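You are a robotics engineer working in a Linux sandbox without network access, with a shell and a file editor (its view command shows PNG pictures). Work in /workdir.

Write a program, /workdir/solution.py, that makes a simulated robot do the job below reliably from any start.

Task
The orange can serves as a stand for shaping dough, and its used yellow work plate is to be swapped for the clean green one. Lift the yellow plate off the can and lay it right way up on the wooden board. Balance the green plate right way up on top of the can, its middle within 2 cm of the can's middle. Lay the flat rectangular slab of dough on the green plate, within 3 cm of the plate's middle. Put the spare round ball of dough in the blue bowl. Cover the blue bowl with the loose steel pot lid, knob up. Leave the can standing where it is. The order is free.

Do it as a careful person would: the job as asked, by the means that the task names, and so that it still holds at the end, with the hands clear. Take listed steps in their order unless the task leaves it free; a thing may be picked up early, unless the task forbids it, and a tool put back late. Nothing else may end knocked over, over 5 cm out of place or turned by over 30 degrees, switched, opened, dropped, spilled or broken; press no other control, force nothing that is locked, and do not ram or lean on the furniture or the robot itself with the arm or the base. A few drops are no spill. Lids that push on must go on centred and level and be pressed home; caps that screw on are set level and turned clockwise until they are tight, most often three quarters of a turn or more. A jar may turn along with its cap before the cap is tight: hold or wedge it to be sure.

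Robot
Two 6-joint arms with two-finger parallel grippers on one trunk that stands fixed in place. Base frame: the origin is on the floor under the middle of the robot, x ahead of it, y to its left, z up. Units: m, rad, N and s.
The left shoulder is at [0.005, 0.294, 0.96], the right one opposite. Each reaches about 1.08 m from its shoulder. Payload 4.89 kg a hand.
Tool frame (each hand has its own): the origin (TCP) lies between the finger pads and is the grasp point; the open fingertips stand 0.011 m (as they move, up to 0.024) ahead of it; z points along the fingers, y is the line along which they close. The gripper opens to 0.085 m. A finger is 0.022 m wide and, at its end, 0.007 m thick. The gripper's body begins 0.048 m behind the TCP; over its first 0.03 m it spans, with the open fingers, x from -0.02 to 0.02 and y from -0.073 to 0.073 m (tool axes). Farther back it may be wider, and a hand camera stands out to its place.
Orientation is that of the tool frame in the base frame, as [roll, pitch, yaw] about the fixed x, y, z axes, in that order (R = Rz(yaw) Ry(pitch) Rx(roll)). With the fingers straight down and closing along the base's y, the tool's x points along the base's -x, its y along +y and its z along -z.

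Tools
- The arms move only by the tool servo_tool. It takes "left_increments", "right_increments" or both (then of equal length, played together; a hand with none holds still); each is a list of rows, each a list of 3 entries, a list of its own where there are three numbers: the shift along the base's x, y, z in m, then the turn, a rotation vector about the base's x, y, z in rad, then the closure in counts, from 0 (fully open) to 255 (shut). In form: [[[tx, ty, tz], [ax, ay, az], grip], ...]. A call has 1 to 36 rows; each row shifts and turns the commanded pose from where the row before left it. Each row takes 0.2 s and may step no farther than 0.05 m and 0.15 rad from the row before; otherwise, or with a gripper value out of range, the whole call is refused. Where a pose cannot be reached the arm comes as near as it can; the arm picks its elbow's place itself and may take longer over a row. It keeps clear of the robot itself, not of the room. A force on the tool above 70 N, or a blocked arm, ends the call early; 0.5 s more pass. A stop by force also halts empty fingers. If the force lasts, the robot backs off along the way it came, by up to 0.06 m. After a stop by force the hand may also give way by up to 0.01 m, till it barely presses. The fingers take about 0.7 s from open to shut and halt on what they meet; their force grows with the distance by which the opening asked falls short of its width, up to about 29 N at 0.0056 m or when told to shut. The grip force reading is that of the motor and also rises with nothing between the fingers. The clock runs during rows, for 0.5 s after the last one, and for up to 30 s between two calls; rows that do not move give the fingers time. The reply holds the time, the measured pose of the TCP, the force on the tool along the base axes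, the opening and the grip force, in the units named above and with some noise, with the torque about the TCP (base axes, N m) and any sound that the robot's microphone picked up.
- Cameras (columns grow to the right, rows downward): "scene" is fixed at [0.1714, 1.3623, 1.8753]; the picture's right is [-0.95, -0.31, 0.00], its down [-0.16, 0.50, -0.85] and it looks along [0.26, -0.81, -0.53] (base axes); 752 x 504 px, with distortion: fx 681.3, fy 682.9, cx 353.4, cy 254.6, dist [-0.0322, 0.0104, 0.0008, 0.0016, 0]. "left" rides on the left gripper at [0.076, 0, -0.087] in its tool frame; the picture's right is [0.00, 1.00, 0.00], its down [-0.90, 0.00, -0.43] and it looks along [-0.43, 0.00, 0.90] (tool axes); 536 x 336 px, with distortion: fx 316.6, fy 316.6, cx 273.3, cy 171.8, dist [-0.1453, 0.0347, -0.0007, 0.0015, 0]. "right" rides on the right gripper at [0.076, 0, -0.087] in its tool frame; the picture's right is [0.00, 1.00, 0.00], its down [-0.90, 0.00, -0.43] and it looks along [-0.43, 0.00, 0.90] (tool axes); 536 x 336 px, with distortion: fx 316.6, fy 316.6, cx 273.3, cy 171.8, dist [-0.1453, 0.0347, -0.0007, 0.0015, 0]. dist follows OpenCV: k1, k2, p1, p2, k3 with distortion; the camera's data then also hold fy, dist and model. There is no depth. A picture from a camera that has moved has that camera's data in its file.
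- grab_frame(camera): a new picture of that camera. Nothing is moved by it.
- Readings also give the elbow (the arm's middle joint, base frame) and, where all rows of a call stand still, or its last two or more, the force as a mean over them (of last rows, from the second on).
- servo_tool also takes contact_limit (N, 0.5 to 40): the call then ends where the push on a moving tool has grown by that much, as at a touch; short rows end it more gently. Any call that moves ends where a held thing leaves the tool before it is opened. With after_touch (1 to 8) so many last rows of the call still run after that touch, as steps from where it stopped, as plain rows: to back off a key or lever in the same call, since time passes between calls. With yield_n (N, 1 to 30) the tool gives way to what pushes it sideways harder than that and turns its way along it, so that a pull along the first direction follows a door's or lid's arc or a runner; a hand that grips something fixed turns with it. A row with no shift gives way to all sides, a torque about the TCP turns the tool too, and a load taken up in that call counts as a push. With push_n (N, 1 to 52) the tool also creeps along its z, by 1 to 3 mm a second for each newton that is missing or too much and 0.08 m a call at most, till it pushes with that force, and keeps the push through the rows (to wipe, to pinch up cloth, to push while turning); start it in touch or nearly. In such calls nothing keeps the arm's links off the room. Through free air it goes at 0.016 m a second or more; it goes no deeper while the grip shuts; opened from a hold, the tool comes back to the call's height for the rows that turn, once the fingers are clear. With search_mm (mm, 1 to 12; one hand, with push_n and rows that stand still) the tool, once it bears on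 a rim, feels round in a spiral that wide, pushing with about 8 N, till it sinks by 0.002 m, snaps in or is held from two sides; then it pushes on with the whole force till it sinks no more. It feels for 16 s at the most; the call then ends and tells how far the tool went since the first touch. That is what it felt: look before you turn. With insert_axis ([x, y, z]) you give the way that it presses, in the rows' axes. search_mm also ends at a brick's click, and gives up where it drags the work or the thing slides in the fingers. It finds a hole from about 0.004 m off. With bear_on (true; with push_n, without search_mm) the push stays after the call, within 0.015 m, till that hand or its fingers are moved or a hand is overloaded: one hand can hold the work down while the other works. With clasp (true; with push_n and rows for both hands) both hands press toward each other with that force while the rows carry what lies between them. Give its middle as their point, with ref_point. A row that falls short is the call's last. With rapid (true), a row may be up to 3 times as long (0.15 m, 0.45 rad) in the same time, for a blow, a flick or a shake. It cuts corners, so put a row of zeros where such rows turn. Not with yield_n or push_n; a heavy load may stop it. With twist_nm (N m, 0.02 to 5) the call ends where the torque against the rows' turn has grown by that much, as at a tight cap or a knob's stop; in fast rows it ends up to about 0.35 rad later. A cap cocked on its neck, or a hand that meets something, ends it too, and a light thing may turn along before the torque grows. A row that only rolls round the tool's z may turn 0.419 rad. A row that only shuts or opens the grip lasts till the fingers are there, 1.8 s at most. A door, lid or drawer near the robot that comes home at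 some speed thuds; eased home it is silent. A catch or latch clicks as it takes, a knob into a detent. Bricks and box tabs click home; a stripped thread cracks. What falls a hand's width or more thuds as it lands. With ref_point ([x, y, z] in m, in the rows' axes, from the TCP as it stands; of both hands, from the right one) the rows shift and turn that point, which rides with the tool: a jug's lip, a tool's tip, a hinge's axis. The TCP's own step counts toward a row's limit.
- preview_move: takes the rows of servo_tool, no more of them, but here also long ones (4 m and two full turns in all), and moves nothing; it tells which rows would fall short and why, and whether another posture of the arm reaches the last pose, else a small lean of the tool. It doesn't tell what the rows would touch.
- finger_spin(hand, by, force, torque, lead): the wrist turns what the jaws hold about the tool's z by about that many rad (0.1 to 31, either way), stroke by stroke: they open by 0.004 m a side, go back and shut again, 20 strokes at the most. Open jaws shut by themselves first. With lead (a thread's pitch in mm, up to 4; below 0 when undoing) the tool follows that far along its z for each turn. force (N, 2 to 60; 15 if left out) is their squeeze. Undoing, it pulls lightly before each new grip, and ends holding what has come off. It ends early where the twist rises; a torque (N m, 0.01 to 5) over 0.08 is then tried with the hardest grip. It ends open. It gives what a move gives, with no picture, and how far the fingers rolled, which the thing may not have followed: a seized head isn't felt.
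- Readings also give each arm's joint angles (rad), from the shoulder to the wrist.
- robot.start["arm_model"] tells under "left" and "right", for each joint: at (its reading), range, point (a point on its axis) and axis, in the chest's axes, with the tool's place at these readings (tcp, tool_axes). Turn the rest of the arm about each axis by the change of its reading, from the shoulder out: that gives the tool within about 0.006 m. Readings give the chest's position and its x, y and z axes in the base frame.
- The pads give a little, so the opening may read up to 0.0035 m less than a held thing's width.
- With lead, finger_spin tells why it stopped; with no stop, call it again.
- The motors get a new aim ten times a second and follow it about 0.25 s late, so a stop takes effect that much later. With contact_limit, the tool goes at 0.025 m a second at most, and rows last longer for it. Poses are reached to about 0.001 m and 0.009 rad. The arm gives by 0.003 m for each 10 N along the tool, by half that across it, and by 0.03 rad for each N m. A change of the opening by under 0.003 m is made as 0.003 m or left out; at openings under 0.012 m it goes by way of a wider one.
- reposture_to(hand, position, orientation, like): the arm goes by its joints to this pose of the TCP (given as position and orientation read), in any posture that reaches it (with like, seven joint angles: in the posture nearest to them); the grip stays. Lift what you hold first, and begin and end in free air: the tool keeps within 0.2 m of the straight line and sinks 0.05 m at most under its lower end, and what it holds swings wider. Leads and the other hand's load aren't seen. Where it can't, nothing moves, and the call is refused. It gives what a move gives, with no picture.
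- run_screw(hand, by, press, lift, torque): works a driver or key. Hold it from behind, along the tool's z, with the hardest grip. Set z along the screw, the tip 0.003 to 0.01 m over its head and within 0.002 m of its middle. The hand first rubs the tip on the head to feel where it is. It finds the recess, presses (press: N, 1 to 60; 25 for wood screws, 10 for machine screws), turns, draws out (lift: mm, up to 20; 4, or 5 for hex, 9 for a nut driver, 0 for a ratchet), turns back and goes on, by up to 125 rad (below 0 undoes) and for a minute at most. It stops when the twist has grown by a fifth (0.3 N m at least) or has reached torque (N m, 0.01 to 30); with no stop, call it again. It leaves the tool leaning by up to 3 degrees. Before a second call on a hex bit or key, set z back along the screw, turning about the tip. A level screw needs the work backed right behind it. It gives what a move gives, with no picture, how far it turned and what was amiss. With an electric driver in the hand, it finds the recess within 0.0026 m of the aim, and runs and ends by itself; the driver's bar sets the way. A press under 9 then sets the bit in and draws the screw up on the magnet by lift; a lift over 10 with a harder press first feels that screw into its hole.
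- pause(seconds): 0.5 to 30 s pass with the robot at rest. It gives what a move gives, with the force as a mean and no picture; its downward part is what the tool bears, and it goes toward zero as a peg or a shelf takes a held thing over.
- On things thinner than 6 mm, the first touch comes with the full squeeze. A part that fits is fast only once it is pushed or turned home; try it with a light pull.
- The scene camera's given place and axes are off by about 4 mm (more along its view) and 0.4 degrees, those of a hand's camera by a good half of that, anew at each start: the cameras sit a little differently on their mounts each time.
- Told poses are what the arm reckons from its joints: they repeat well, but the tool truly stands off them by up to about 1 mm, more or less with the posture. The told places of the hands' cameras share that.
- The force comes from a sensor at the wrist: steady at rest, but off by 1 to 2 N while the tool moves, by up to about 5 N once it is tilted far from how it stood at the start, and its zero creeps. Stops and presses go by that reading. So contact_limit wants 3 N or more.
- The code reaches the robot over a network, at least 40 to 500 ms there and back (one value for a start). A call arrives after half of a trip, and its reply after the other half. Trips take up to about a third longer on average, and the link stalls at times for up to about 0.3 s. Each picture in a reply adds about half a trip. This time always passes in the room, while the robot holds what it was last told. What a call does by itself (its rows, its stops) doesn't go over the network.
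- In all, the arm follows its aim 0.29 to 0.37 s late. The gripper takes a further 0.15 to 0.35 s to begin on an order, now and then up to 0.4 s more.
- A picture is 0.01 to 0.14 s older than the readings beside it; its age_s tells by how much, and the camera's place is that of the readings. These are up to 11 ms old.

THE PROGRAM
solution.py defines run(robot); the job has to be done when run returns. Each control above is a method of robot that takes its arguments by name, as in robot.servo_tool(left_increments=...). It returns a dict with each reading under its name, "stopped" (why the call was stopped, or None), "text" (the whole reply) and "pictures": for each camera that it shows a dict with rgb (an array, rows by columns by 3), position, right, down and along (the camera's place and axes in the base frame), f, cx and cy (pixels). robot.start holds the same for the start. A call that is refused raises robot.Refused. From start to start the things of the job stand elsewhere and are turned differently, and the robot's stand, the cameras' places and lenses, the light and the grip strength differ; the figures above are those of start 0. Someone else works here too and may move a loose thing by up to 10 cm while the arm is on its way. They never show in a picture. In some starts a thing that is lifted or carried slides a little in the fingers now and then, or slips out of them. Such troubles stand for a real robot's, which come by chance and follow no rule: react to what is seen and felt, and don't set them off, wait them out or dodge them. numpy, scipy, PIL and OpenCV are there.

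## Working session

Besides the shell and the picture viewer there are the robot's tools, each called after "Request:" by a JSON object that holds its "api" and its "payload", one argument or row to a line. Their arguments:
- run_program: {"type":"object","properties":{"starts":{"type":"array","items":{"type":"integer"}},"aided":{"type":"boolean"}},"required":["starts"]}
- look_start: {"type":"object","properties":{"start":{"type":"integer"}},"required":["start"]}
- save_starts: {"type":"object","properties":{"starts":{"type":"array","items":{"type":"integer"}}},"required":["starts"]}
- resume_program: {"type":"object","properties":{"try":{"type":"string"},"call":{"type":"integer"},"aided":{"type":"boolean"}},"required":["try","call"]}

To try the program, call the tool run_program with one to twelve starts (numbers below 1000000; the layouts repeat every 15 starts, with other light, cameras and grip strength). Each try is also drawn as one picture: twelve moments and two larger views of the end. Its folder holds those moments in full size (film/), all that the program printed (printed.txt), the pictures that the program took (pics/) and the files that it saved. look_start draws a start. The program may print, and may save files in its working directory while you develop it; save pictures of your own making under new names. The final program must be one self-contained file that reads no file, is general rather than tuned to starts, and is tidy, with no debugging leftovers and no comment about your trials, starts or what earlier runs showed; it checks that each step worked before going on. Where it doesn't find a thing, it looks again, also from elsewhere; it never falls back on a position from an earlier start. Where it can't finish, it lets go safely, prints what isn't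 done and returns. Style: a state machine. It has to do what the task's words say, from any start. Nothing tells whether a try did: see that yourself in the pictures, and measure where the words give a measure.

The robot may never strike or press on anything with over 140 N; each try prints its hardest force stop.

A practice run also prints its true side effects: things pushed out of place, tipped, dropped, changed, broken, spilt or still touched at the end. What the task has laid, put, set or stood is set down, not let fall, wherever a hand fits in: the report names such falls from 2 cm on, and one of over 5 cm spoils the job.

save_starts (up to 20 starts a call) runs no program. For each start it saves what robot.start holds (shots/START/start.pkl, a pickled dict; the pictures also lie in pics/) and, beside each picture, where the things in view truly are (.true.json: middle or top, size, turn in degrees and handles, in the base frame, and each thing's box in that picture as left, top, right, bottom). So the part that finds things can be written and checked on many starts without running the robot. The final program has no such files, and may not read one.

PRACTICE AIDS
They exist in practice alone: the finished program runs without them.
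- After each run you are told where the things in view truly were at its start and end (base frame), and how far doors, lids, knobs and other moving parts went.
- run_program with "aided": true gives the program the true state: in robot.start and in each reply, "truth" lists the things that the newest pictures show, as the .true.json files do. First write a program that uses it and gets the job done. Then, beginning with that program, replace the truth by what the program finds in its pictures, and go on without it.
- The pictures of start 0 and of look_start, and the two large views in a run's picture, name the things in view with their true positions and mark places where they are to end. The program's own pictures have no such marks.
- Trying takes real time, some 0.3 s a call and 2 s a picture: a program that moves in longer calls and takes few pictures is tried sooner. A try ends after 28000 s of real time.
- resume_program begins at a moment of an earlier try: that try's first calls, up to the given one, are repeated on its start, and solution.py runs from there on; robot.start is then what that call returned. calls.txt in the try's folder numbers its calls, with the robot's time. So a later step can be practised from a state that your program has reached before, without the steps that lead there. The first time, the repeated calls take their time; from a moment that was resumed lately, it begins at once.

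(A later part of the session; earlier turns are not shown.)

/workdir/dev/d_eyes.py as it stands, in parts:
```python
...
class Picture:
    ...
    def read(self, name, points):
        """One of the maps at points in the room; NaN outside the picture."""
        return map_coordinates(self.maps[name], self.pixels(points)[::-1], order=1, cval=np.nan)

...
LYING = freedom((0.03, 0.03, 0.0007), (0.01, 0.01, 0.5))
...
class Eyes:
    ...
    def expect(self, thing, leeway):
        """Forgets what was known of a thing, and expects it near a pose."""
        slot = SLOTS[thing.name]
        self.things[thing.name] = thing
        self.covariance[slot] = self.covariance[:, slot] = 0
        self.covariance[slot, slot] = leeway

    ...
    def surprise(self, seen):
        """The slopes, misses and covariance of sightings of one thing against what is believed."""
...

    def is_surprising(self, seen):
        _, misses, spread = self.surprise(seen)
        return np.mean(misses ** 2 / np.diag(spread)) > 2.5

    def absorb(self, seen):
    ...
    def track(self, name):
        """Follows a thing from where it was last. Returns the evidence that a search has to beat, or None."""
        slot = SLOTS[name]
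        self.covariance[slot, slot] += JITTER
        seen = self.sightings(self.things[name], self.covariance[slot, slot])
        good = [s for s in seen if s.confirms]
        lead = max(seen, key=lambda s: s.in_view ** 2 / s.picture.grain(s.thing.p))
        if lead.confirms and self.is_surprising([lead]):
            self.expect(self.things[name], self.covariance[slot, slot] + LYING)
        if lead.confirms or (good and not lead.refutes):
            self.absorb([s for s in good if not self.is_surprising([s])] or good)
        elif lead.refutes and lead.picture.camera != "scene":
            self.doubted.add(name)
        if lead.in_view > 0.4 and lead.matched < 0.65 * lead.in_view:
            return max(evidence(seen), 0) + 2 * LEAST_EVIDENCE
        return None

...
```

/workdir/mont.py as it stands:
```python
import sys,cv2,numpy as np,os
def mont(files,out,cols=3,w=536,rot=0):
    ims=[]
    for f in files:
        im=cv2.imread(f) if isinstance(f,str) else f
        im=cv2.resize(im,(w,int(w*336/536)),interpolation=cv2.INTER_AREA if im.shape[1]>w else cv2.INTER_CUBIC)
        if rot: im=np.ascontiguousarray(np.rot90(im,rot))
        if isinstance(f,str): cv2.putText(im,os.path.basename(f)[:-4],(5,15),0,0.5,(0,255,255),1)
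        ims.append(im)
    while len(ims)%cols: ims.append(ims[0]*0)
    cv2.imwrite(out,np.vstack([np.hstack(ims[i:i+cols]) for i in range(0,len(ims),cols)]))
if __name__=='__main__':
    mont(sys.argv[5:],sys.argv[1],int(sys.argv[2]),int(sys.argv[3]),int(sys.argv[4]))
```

```bash
cd /workdir; python3 - <<'E'
p='/workdir/dev/d_eyes.py'; s=open(p).read()
s=s.replace('''        if lead.confirms and self.is_surprising([lead]):
            self.expect(self.things[name], self.covariance[slot, slot] + LYING)
        if lead.confirms or (good and not lead.refutes):
            self.absorb([s for s in good if not self.is_surprising([s])] or good)
        elif''','''        if lead.confirms and lead.matched > 0.45 and self.is_surprising(lead):
            self.expect(self.things[name], self.covariance[slot, slot] + 0.1 * LYING)
        good = [s for s in seen if s.confirms and not self.is_surprising(s)]
        if good and not lead.refutes:
            self.absorb(good)
        elif''').replace("        good = [s for s in seen if s.confirms]\n        lead = max(seen, key=lambda s: s.in_view ** 2","        lead = max(seen, key=lambda s: s.in_view ** 2")
s=s.replace('''    def is_surprising(self, seen):
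        _, misses, spread = self.surprise(seen)''','''    def is_surprising(self, sighting):
        _, misses, spread = self.surprise([sighting])''')
open(p,'w').write(s)
E
python3 dbg.py view/o1.png 13/18:green 2/32:bowl 9/22:bowl:r 14/35:ball 10/25:bowl 5/6:slab:r
```

```text
13/18:green right in_view 0.65 matched 0.35 err [-24.7 -23.4   1.6] tilt 4
2/32:bowl right in_view 0.40 matched 0.00 err [0. 0. 0.] tilt 0
9/22:bowl:r right in_view 0.22 matched 0.00 err [0. 0. 0.] tilt 0
14/35:ball left in_view 0.63 matched 0.57 err [11.4  3.7  0.3] tilt 13
14/35:ball scene in_view 0.47 matched 0.27 err [5.5 1.5 0.1] tilt 13
10/25:bowl left in_view 0.33 matched 0.28 err [5.8 3.  0.2] tilt 0
5/6:slab:r right in_view 0.28 matched 0.28 err [ 0.8 -0.8 -0.1] tilt 0
```

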